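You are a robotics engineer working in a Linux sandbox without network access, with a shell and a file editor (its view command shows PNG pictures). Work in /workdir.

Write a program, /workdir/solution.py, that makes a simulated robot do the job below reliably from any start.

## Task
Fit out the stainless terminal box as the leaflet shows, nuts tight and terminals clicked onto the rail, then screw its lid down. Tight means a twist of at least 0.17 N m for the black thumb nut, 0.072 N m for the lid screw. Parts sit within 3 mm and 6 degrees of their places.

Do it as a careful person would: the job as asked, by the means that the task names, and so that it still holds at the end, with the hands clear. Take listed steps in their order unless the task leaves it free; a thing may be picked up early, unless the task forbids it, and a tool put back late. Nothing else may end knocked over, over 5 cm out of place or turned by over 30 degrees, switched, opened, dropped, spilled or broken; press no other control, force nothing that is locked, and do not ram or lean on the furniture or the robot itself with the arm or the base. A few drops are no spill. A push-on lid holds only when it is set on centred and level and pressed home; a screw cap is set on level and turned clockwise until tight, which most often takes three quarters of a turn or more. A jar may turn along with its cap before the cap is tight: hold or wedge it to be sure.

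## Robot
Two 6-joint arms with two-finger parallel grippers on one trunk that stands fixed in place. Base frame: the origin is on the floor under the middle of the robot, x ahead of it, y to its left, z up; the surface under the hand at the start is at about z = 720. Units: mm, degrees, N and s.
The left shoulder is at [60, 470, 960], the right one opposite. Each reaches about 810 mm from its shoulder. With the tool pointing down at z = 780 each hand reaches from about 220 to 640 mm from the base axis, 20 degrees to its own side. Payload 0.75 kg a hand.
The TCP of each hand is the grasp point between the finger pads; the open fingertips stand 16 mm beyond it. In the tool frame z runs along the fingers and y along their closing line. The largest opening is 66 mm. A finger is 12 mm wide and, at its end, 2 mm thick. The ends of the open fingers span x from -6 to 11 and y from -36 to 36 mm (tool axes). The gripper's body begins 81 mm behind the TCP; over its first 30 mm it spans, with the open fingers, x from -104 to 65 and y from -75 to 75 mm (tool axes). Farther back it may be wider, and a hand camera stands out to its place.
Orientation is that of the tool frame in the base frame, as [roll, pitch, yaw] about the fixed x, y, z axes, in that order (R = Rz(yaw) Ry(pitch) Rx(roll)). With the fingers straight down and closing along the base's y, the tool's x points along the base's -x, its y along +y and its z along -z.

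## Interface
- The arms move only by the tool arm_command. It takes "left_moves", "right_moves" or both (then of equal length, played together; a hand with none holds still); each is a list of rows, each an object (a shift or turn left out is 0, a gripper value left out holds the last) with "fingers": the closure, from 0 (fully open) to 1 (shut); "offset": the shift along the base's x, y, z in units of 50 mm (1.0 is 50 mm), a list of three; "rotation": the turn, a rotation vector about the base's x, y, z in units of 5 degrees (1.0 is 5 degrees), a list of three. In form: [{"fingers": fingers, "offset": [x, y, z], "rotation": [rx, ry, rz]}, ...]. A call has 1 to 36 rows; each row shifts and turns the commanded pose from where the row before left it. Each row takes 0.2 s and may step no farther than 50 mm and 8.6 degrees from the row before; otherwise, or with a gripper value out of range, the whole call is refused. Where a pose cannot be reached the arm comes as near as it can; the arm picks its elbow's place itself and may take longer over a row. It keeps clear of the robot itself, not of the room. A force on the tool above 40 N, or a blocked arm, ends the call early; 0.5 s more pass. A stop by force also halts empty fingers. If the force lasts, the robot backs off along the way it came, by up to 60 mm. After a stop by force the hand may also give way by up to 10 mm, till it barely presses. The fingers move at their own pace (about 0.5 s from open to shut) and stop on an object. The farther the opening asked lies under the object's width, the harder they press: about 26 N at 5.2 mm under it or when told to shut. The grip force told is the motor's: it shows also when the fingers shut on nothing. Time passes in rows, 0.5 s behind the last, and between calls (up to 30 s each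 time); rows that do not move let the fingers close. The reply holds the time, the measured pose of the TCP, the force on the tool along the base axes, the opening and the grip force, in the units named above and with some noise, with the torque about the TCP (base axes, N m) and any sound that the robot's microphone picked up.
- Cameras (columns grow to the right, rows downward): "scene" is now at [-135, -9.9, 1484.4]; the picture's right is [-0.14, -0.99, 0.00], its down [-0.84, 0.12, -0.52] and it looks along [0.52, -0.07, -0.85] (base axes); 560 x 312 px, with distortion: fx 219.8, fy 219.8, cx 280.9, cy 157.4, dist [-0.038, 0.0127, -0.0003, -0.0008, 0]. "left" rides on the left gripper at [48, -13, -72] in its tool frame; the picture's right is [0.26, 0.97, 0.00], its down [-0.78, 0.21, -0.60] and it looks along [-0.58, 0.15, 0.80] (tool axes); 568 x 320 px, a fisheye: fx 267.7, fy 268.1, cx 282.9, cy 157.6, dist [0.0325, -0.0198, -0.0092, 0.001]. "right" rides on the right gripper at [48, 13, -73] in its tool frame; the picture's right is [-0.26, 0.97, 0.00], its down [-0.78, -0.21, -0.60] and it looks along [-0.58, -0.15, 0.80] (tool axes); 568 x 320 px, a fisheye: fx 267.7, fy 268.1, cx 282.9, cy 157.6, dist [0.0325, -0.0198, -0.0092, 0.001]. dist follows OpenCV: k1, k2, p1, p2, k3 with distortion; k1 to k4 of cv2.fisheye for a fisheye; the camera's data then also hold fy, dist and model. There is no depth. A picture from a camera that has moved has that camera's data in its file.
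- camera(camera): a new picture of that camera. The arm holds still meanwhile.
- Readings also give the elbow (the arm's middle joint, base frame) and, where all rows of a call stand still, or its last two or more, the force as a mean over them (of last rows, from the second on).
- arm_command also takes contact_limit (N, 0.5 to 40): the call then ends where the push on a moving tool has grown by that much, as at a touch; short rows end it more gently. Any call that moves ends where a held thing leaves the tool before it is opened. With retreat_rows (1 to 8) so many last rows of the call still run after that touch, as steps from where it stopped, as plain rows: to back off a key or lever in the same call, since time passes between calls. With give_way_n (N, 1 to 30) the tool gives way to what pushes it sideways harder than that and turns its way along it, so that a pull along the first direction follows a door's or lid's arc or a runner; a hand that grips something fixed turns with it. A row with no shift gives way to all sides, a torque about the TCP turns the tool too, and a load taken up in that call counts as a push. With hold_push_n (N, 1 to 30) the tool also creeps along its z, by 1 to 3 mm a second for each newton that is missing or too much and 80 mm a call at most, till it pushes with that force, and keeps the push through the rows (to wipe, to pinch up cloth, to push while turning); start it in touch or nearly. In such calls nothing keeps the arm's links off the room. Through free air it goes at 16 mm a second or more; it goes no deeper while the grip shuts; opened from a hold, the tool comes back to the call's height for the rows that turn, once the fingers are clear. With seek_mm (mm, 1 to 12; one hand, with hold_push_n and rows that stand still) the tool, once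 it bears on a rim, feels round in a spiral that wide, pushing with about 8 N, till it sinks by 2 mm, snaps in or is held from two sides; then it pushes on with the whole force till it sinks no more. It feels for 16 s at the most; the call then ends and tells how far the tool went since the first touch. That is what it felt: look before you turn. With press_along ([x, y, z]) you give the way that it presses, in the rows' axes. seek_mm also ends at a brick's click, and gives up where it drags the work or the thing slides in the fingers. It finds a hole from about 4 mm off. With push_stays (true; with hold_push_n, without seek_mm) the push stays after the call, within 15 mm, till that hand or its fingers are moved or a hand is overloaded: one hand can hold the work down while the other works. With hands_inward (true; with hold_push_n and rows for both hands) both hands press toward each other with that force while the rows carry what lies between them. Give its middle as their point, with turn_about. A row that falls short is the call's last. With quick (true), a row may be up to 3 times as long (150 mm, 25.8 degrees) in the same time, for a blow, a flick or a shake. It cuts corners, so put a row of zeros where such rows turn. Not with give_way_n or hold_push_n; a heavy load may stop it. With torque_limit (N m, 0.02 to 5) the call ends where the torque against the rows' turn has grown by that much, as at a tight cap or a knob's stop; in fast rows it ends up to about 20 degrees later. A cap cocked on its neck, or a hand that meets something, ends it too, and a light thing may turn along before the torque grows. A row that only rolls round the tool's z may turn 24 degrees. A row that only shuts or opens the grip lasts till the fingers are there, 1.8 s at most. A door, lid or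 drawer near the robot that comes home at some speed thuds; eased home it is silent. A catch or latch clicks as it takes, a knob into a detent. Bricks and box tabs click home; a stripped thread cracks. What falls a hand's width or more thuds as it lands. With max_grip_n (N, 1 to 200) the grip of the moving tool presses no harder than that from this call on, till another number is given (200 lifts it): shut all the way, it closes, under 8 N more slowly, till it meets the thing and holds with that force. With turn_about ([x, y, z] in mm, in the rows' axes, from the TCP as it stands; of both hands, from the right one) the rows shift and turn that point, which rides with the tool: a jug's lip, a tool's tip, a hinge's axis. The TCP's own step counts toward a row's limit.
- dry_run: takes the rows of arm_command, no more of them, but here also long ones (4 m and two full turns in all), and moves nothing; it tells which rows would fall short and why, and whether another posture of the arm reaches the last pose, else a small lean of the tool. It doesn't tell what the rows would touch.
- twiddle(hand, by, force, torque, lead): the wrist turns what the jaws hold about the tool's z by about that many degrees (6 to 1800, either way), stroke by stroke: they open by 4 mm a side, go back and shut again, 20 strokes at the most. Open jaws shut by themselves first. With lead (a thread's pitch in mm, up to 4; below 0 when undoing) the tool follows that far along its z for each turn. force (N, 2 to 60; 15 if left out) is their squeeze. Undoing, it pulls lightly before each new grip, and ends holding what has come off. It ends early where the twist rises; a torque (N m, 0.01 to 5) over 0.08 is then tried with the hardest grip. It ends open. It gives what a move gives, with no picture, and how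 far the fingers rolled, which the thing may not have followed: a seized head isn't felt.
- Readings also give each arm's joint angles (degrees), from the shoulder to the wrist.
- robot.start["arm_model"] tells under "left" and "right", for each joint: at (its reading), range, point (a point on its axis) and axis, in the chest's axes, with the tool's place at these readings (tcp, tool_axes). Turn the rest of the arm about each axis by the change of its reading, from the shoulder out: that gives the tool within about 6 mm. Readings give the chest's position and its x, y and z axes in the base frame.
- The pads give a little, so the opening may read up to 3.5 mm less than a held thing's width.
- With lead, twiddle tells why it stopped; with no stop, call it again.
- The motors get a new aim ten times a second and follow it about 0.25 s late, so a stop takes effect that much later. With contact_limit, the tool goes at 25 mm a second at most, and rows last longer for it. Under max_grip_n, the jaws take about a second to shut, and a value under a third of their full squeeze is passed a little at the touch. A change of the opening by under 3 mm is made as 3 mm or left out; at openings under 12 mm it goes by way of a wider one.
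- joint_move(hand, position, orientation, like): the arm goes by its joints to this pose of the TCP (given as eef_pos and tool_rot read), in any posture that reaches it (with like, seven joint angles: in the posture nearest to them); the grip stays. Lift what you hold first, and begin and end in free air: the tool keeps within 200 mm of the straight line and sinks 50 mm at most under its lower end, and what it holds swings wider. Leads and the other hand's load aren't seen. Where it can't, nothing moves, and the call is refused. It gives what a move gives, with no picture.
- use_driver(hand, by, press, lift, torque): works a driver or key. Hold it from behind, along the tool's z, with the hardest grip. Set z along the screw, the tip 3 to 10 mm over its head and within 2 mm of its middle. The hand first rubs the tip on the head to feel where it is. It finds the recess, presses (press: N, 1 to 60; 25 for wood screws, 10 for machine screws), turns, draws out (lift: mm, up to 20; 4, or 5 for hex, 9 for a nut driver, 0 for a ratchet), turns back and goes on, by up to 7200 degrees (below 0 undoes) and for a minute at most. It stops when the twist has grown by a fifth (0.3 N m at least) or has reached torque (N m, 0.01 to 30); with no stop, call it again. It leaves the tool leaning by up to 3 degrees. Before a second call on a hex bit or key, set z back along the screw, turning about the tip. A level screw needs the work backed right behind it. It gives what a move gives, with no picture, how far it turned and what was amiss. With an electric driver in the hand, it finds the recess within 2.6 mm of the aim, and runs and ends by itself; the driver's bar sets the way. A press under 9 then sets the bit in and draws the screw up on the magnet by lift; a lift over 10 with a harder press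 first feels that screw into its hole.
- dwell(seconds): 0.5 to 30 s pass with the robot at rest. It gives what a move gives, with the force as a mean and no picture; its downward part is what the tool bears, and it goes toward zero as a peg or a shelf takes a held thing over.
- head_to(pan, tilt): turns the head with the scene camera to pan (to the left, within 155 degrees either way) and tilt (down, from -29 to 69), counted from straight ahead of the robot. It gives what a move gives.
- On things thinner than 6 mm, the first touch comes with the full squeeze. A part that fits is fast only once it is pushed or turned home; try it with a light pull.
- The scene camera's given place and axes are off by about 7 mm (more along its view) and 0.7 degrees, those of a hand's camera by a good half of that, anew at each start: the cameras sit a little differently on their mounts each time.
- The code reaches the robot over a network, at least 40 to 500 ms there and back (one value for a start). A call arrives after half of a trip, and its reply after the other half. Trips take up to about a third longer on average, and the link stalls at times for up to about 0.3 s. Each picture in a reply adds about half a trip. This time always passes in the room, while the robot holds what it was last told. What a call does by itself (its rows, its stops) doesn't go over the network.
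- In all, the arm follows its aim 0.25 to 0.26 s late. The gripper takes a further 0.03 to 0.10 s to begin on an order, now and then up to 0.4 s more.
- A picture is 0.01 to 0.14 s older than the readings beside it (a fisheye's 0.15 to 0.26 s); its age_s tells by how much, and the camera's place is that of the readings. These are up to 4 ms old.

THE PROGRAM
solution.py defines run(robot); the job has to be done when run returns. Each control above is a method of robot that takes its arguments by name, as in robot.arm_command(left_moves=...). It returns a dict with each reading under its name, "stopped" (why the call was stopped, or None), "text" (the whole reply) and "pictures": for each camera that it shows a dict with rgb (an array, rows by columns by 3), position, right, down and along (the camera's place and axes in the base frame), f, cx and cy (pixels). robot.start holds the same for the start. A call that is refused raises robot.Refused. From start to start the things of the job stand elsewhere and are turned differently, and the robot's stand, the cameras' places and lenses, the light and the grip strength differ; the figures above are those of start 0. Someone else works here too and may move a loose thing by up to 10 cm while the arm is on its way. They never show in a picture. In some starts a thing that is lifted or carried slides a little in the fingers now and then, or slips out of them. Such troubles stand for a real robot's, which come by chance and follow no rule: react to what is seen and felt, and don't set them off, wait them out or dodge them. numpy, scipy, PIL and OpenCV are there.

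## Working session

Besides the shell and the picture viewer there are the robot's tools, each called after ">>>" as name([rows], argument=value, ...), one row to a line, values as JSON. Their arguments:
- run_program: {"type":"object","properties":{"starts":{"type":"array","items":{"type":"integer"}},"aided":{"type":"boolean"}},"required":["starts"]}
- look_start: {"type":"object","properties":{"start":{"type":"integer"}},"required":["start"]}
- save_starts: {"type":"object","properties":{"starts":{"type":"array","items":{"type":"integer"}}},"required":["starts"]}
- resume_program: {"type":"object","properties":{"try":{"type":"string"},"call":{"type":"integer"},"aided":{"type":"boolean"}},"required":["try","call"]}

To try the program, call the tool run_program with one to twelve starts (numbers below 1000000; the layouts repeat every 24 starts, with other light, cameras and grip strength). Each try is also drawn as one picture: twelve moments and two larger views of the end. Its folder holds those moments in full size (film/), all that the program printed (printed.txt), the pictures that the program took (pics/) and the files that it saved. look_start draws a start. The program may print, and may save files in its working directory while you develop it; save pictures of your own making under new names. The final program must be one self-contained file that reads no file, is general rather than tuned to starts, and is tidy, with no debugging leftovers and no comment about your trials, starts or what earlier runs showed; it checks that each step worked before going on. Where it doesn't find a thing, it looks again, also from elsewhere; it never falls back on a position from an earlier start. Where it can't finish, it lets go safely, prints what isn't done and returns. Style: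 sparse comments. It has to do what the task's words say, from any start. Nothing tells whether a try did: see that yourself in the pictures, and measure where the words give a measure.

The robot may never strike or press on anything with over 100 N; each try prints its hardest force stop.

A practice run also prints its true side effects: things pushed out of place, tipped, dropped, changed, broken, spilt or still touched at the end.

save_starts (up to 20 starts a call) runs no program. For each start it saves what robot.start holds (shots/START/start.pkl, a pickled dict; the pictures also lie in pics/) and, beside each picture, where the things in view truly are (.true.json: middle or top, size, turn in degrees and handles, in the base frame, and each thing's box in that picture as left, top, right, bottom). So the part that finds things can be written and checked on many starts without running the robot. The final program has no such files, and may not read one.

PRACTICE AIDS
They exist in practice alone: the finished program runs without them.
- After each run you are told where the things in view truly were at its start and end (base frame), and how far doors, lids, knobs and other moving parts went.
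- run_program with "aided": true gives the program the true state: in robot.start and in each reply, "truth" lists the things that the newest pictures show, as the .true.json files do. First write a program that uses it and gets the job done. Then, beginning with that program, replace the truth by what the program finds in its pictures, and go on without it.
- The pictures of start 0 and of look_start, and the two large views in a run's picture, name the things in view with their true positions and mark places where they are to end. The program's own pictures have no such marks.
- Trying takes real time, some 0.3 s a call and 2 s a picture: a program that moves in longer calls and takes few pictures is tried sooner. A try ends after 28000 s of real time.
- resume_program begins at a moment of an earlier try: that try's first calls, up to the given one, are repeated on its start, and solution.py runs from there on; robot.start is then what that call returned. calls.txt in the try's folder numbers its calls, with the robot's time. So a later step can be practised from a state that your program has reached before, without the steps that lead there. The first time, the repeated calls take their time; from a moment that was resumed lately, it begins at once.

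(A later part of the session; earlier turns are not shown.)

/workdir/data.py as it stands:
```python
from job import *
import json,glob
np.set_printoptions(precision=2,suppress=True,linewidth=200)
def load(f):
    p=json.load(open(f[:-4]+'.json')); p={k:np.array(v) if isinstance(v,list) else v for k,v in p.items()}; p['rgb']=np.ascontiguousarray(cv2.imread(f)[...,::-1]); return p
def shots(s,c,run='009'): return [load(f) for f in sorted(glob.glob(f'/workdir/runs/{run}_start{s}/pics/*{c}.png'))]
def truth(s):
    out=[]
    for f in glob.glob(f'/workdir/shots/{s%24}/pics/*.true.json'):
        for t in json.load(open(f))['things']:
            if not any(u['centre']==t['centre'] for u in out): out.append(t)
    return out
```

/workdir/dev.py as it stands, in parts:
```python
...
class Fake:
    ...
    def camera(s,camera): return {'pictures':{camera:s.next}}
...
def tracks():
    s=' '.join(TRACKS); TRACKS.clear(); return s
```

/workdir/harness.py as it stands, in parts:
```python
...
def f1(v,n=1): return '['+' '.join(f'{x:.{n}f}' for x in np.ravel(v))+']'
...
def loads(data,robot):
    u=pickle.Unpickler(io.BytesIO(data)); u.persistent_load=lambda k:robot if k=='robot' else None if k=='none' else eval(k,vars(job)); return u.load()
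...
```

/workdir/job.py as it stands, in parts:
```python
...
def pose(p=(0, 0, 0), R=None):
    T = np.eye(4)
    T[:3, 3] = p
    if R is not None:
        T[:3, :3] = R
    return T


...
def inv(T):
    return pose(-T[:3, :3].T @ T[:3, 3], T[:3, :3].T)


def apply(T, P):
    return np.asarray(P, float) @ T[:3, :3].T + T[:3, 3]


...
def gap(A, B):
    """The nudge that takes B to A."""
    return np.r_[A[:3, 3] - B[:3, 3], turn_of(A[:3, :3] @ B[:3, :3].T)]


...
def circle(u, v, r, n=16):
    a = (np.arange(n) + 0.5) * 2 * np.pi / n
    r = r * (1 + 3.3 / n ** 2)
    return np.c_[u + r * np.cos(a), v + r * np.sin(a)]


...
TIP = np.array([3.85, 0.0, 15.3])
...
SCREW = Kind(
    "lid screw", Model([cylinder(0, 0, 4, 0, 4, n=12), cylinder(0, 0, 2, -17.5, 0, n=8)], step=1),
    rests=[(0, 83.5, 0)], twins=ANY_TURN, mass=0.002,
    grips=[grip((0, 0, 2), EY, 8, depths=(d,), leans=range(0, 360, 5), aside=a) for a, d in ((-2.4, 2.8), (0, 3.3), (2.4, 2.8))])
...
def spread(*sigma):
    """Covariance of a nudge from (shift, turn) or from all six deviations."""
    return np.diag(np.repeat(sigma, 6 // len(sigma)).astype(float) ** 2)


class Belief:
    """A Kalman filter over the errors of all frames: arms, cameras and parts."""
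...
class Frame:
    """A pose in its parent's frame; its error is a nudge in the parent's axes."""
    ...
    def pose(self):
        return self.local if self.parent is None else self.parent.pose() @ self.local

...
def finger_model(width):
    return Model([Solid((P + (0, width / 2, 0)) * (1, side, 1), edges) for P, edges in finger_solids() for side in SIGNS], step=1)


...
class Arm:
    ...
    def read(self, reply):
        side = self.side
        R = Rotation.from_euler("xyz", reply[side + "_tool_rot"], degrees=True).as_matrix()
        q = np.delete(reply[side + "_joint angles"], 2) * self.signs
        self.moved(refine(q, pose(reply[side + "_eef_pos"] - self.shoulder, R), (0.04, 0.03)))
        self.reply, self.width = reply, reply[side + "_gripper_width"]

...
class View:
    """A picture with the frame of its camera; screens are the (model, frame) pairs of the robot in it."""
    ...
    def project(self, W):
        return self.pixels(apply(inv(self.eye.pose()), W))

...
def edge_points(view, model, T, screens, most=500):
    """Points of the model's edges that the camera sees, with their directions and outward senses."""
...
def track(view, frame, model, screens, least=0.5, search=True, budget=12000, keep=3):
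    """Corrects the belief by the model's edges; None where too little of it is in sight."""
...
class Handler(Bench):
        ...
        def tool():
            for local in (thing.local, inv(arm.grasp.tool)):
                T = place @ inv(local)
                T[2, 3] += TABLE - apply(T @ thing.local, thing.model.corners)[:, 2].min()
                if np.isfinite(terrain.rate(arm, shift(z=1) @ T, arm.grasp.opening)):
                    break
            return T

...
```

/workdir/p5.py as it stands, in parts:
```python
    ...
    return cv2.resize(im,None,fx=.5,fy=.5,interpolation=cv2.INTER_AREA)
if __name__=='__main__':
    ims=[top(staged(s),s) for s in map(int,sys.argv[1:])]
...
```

```bash
cd /workdir && cat z1.py tw.py dev.py sm.py | cut -c1-220
```

```text
import sys,cv2,glob,numpy as np
# raw + overlay crops round the finger tips
tiles=[]
for a in sys.argv[1:]:
    run,n=a.split(':'); f=f'runs/{run}/ov/{int(n):04d}.jpg'; im=cv2.imread(f); k=sorted(glob.glob(f'runs/{run}/ov/*.jpg')).index(f)
    raw=cv2.imread([p for p in sorted(glob.glob(f'runs/{run}/pics/*.png')) if 'scene' not in p and not p.split('/')[-1].startswith('000')][k])[::-1,::-1]
    c=cv2.resize(raw[90:210,224:344],None,fx=4,fy=4,interpolation=cv2.INTER_CUBIC); d=cv2.resize(im[180:420,448:688],None,fx=2,fy=2,interpolation=cv2.INTER_CUBIC)
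    cv2.putText(c,a,(5,20),0,.6,(0,0,255),1); tiles.append(np.vstack([c,d]))
cv2.imwrite('v/a.png',np.hstack(tiles))
import sys,re
for r in sys.argv[1:]:
    out=''
    for l in open(f'runs/{r}/log.txt'):
        if 'STROKE' in l: out+='\n  '+l.strip()+': '
        m=re.search(r'twist ([\d.]+) lag6 (\S+) w ([\d.]+) g (\S+) tip \[\S+ \S+ (\S+)\]',l)
        if m: out+=f'{float(m[1])*100:.0f}'+('' if 6.4<float(m[3])<9 or float(m[3])>20 else f'(w{m[3]})')+(f'@{float(m[5])-720:.0f}' if 'z' in sys.argv[0] or len(sys.argv)<4 else '')+' '; g=m[4]
    print(r,'grip',g,out)
import pickle,time
from data import *
def draw(view,bench,z=2,flip=True):
    im=cv2.resize(view.rgb[...,::-1],None,fx=z,fy=z,interpolation=cv2.INTER_CUBIC)
    items=[(t.model,t,bench.screens(view,t)) for t in bench.known() if view.faces(t)]+[(m,f,[]) for m,f in view.screens[:1]]
    for m,f,sc in items:
        P,D,o=edge_points(view,m,f.pose(),sc)
        for u,s in zip(view.project(apply(f.pose(),P)),o): cv2.circle(im,tuple(np.round(((u+.5)*z-.5)*16).astype(int)),8,(0,0,255) if s else (0,255,255),-1,cv2.LINE_AA,4)
    return np.ascontiguousarray(im[::-1,::-1]) if view.fisheye and flip else im
class Fake:
    def __init__(s,n): s.start=pickle.load(open(f'/workdir/shots/{n}/start.pkl','rb'))
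    def camera(s,camera): return {'pictures':{camera:s.next}}
def feed(b,arm,p):
    b.robot.next=p; arm.moved(backward(shift(*-arm.shoulder)@camera_pose(p)@inv(arm.nominal_mount)))
NAME={'mounting plate':'mounting plate','terminal rail':'rail','cable entry':'cable entry','stainless lid':'lid','black thumb nut':'thumb nut','fuse terminal':'red terminal','end stop':'white terminal','stainless case':'
def compare(b,tr):
    out=[]
    for t in tr:
        n=NAME.get(t['name'],t['name']); c=[u for u in b.known() if str(u)==n]
        if not c: out.append(f'MISS {n}{t["centre"]}'); continue
        u=min(c,key=lambda u:np.linalg.norm(u.middle()-t['centre'])); d=np.linalg.norm((u.middle()-t['centre']))
        if d>5: out.append(f'{n}{t["centre"]} off {d:.0f}')
    return out
import job
FITS=[]
_obs=job.Fit.__init__
def _fit(s,view,T,points,*a,**k):
    _obs(s,view,T,points,*a,**k); FITS.append((s.quality,s.oddness,len(points[0]),s.d))
job.Fit.__init__=_fit
_track=job.track
TRACKS=[]
def _tr(view,frame,model,*a,**k):
    FITS.clear(); r=_track(view,frame,model,*a,**k)
    if FITS:
        f=max(FITS,key=lambda f:f[0]-.004*f[1]); TRACKS.append(f"{str(frame)[:5] if hasattr(frame,'kind') else 'fing'}{'' if r else '!'} {f[0]:.2f}/{f[1]:.0f}/{f[2]}")
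    FITS.clear(); return r
job.track=_tr
def tracks():
    s=' '.join(TRACKS); TRACKS.clear(); return s
import sys,glob,re
# short summary of logs: sm.py RUN [pattern]
pat=sys.argv[2] if len(sys.argv)>2 else 'DONE|TROUBLE|GAVE|missing|Error|REFUSED|TEXT'
for f in sorted(glob.glob(f'runs/{sys.argv[1]}*/log.txt'),key=lambda f:int(f.split('start')[1].split('/')[0])):
    out=[re.sub(r'\s+',' ',l.split(' lags')[0].strip())[:int(sys.argv[3]) if len(sys.argv)>3 else 110] for l in open(f) if re.search(pat,l) and 'so far' not in l]
    print('##',f.split('/')[1],' ; '.join(out))
```

```bash
cd /workdir && for r in 4 9 16 17 5; do echo "## $r"; grep -E "PICK lid screw|look.*lid s.*inhand|SET" runs/017_start$r/log.txt | sed -E 's/(look . [0-9.]+s lid s[^ ]* [^ ]+).*inhand/\1 inhand/' | cut -c1-130 | head -14; done; python z1.py 017_start9:86 017_start9:100 017_start9:103
```

```text
## 4
61 163  PICK lid screw [464 -147 723] right cost 15.2 lean -18 w 8 final False square True
74 203  SET [324 93 724] lean -19
76 211   look r 0.5s lid s 0.63/1/37 inhand [-0.9 0.4 1.3 0.2 -2.4 0.1]
81 219  PICK lid screw [330 98 723] left cost 8.4 lean -34 w 8 final True square True
91 250   look l 0.5s lid s 0.51/5/34 inhand [0.3 0.4 -0.3 0.6 5.1 0.2]
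93 252   look l 0.5s lid s 0.57/1/43 inhand [0.1 0.4 -0.0 0.7 4.0 0.2]
107 277   look l 0.4s lid s 0.38/2/45 inhand [0.5 0.5 -0.7 0.6 1.5 0.2]
125 307   look l 0.5s lid s 0.51/9/45 inhand [-2.1 0.6 -1.5 0.2 -0.6 0.1]
## 9
74 199  PICK lid screw [596 -278 723] right cost 13.7 lean -19 w 8 final False square True
83 220  SET [328 11 724] lean -19
86 229   look r 0.5s lid s 0.57/1/47 inhand [0.1 -0.2 -0.2 -0.5 0.5 -0.5]
90 235  PICK lid screw [336 10 723] left cost 6.8 lean -44 w 8 final True square True
100 264   look l 0.5s lid s 0.91/3/31 inhand [-0.3 0.4 -0.4 0.4 -2.8 0.2]
103 267   look l 0.5s lid s 0.92/5/31 inhand [-0.2 0.4 -1.0 -0.8 -6.6 -0.2]
## 16
67 194  PICK lid screw [291 16 723] left cost 13.6 lean -24 w 8 final True square True
76 222   look l 0.4s box 0.83/2/131 lid s 0.56/4/36 lid 0.64/1/240 cable 0.81/4/199 inhand [-2.1 -0.1 -0.8 -0.2 -1.2 -0.1]
78 224   look l 0.5s box 0.80/4/145 lid s 0.59/1/36 lid 0.68/4/238 cable 0.82/3/205 inhand [-1.5 -0.0 -0.6 -0.2 -2.2 -0.1]
## 17
129 265  PICK lid screw [584 -442 723] right cost 10.7 lean -44 w 8 final True square True
143 307   look r 0.4s lid s 0.65/3/26 inhand [-0.5 0.2 -0.5 -0.1 0.6 0.0]
147 311   look r 0.5s lid s 0.67/6/25 inhand [1.2 0.0 0.0 -0.1 2.5 -0.1]
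## 5
128 271  PICK lid screw [548 -93 723] right cost 13.0 lean 18 w 8 final False square True
141 301  SET [384 31 724] lean 19
144 315   look r 0.6s lid s 0.56/2/45 inhand [-2.7 0.1 0.6 0.2 0.1 -0.2]
148 321  PICK lid screw [393 34 723] left cost 8.3 lean -33 w 8 final True square True
158 352   look l 0.4s lid s 0.76/13/48 inhand [-1.7 -0.2 -0.5 1.2 -7.7 0.8]
161 355   look l 0.4s lid s 0.74/2/39 inhand [-1.7 -0.1 0.0 1.4 -4.5 0.8]
```

View /workdir/v/a.png

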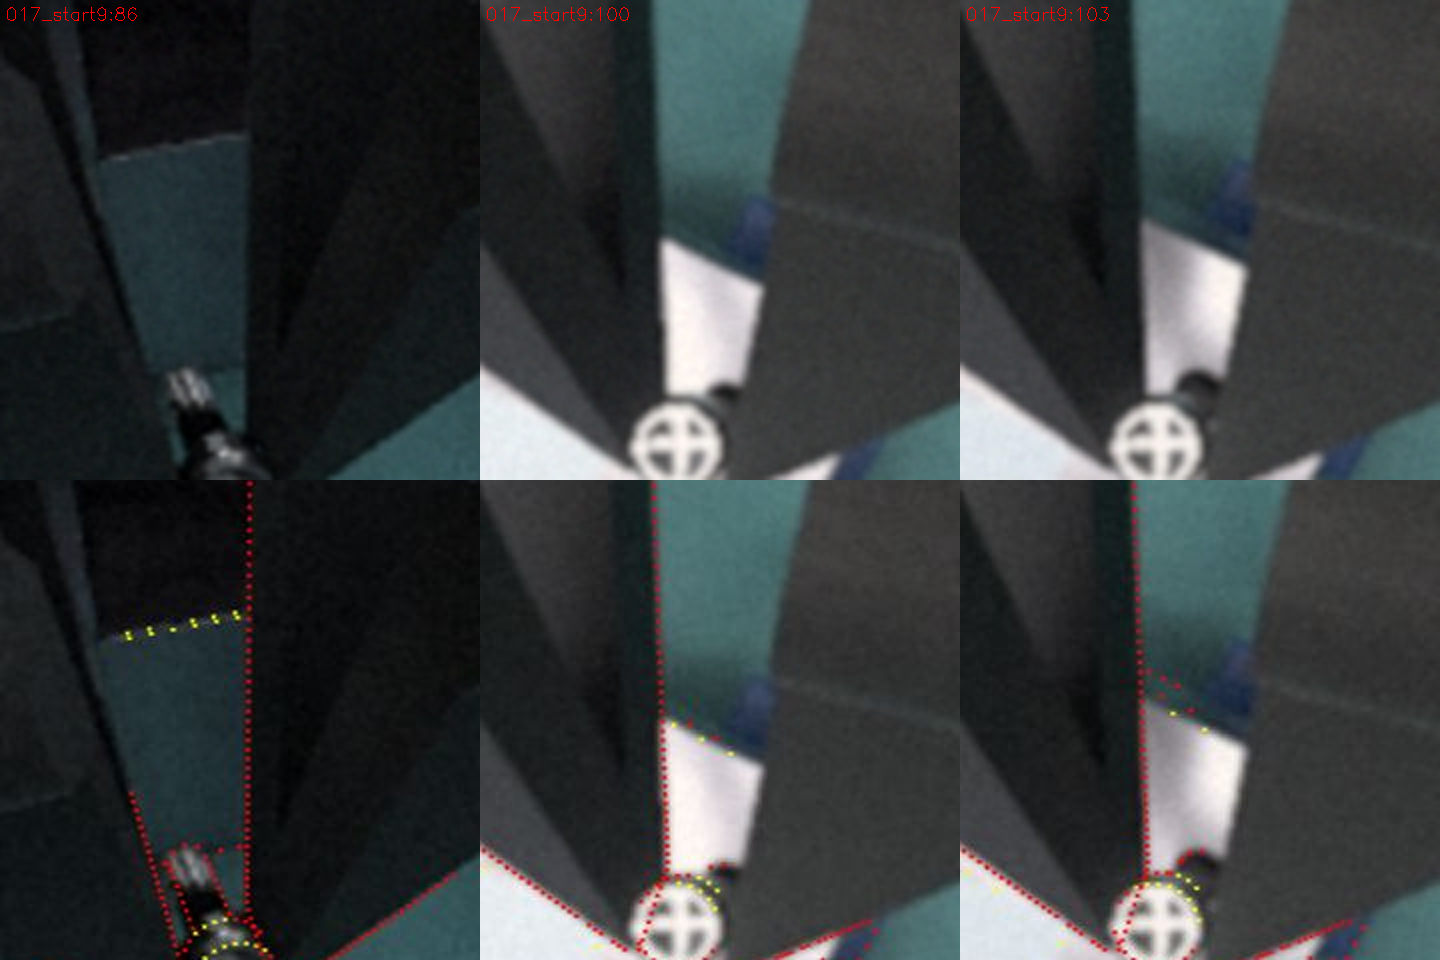

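```bash
cd /workdir && cat > h1.py <<'EOF'
import sys,glob,json,pickle,io,os
os.chdir('/workdir')
import harness
from harness import *
def pic(run,n):
    k=sorted(glob.glob(f'runs/{run}/ov/*.jpg')).index(f'runs/{run}/ov/{int(n):04d}.jpg')
    f=[p for p in sorted(glob.glob(f'runs/{run}/pics/*.png')) if 'scene' not in p and not p.split('/')[-1].startswith('000')][k]
    d=json.load(open(f[:-4]+'.json')); d['rgb']=cv2.imread(f)[...,::-1].copy(); return d,('left' if 'left' in f else 'right')
def state(run,n):
    fs=sorted(glob.glob(f'runs/{run}/state_*.pkl'),key=lambda f:int(f.split('_')[-1][:-4])); f=next((f for f in fs if int(f.split('_')[-1][:-4])>=n),fs[-1])
    return loads(open(f,'rb').read(),None)
if __name__=='__main__':
  tiles=[]
  for a in sys.argv[1:]:
    run,n=a.split(':'); p,side=pic(run,n); b=state(run,int(n)); arm=next(x for x in b.arms if x.side==side)
    bel=Belief(); w=Frame(bel); tool=Frame(bel,w); cam=Frame(bel,tool,arm.camera.local,spread(.1,.03))
    s=Frame(bel,tool,inv(arm.grasp.tool),spread(1.3,.3,1.3,2,10,2))
    v=View(p,cam,[(finger_model(8.0),tool)])
    def draw():
        c=v.project(TIP).astype(int); x0,y0=np.clip(c-50,0,v.size-100); im=cv2.resize(v.rgb[y0:y0+100,x0:x0+100,::-1],None,fx=3.2,fy=3.2,interpolation=cv2.INTER_CUBIC); im=(255*(im/255)**.6).astype(np.uint8); raw=im.copy()
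        for m,f,sc in ((SCREW.model,s,[]),(finger_model(8.0),tool,[])):
            P,D,o=edge_points(v,m,f.pose(),sc)
            for u,q in zip(v.project(apply(f.pose(),P)),o): cv2.circle(im,tuple(np.round(((u-(x0,y0)+.5)*3.2-.5)*16).astype(int)),10,(0,0,255) if m is SCREW.model else (0,255,0),-1,cv2.LINE_AA,4)
        return raw[::-1,::-1],im[::-1,::-1]
    raw,a0=draw(); dev.tracks(); r=job.track(v,s,SCREW.model,v.screens,0.36,keep=6); _,a1=draw()
    print(a,r,dev.tracks(),f1(gap(s.local,inv(arm.grasp.tool))),'head in tool',f1(apply(inv(arm.grasp.tool),(0,0,2))),'axis',f1(arm.grasp.tool[2,:3],2))
    tiles.append(np.vstack([raw,a0,a1]))
  cv2.imwrite('v/a.png',np.hstack(tiles))
EOF
python h1.py 017_start4:91 017_start4:93 017_start9:100 017_start16:76 017_start17:143 017_start5:158
```

```text
017_start4:91 True fing 0.68/10/53 [-2.3 0.2 -2.0 -0.5 -18.1 -1.1] head in tool [6.2 0.0 12.5] axis [0.77 0.00 -0.64]
017_start4:93 True fing 0.54/8/45 [-2.0 0.2 -1.2 -1.5 -12.0 -2.4] head in tool [6.2 0.0 12.5] axis [0.77 0.00 -0.64]
017_start9:100 True fing 0.96/2/33 [-0.2 0.3 -0.6 0.6 -3.3 0.6] head in tool [6.2 0.0 12.5] axis [0.64 0.00 -0.77]
017_start16:76 True fing 0.55/2/39 [-1.7 -0.0 -1.0 0.1 -2.5 0.4] head in tool [6.3 0.0 12.5] axis [0.87 0.00 -0.50]
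017_start17:143 True fing 0.74/7/34 [1.5 -0.3 0.7 -1.4 17.1 -0.9] head in tool [6.2 0.0 12.5] axis [0.64 0.00 -0.77]
017_start5:158 True fing 0.73/6/40 [-1.5 -0.2 -0.6 1.8 -6.9 3.0] head in tool [6.2 0.0 12.5] axis [0.77 0.00 -0.64]
```

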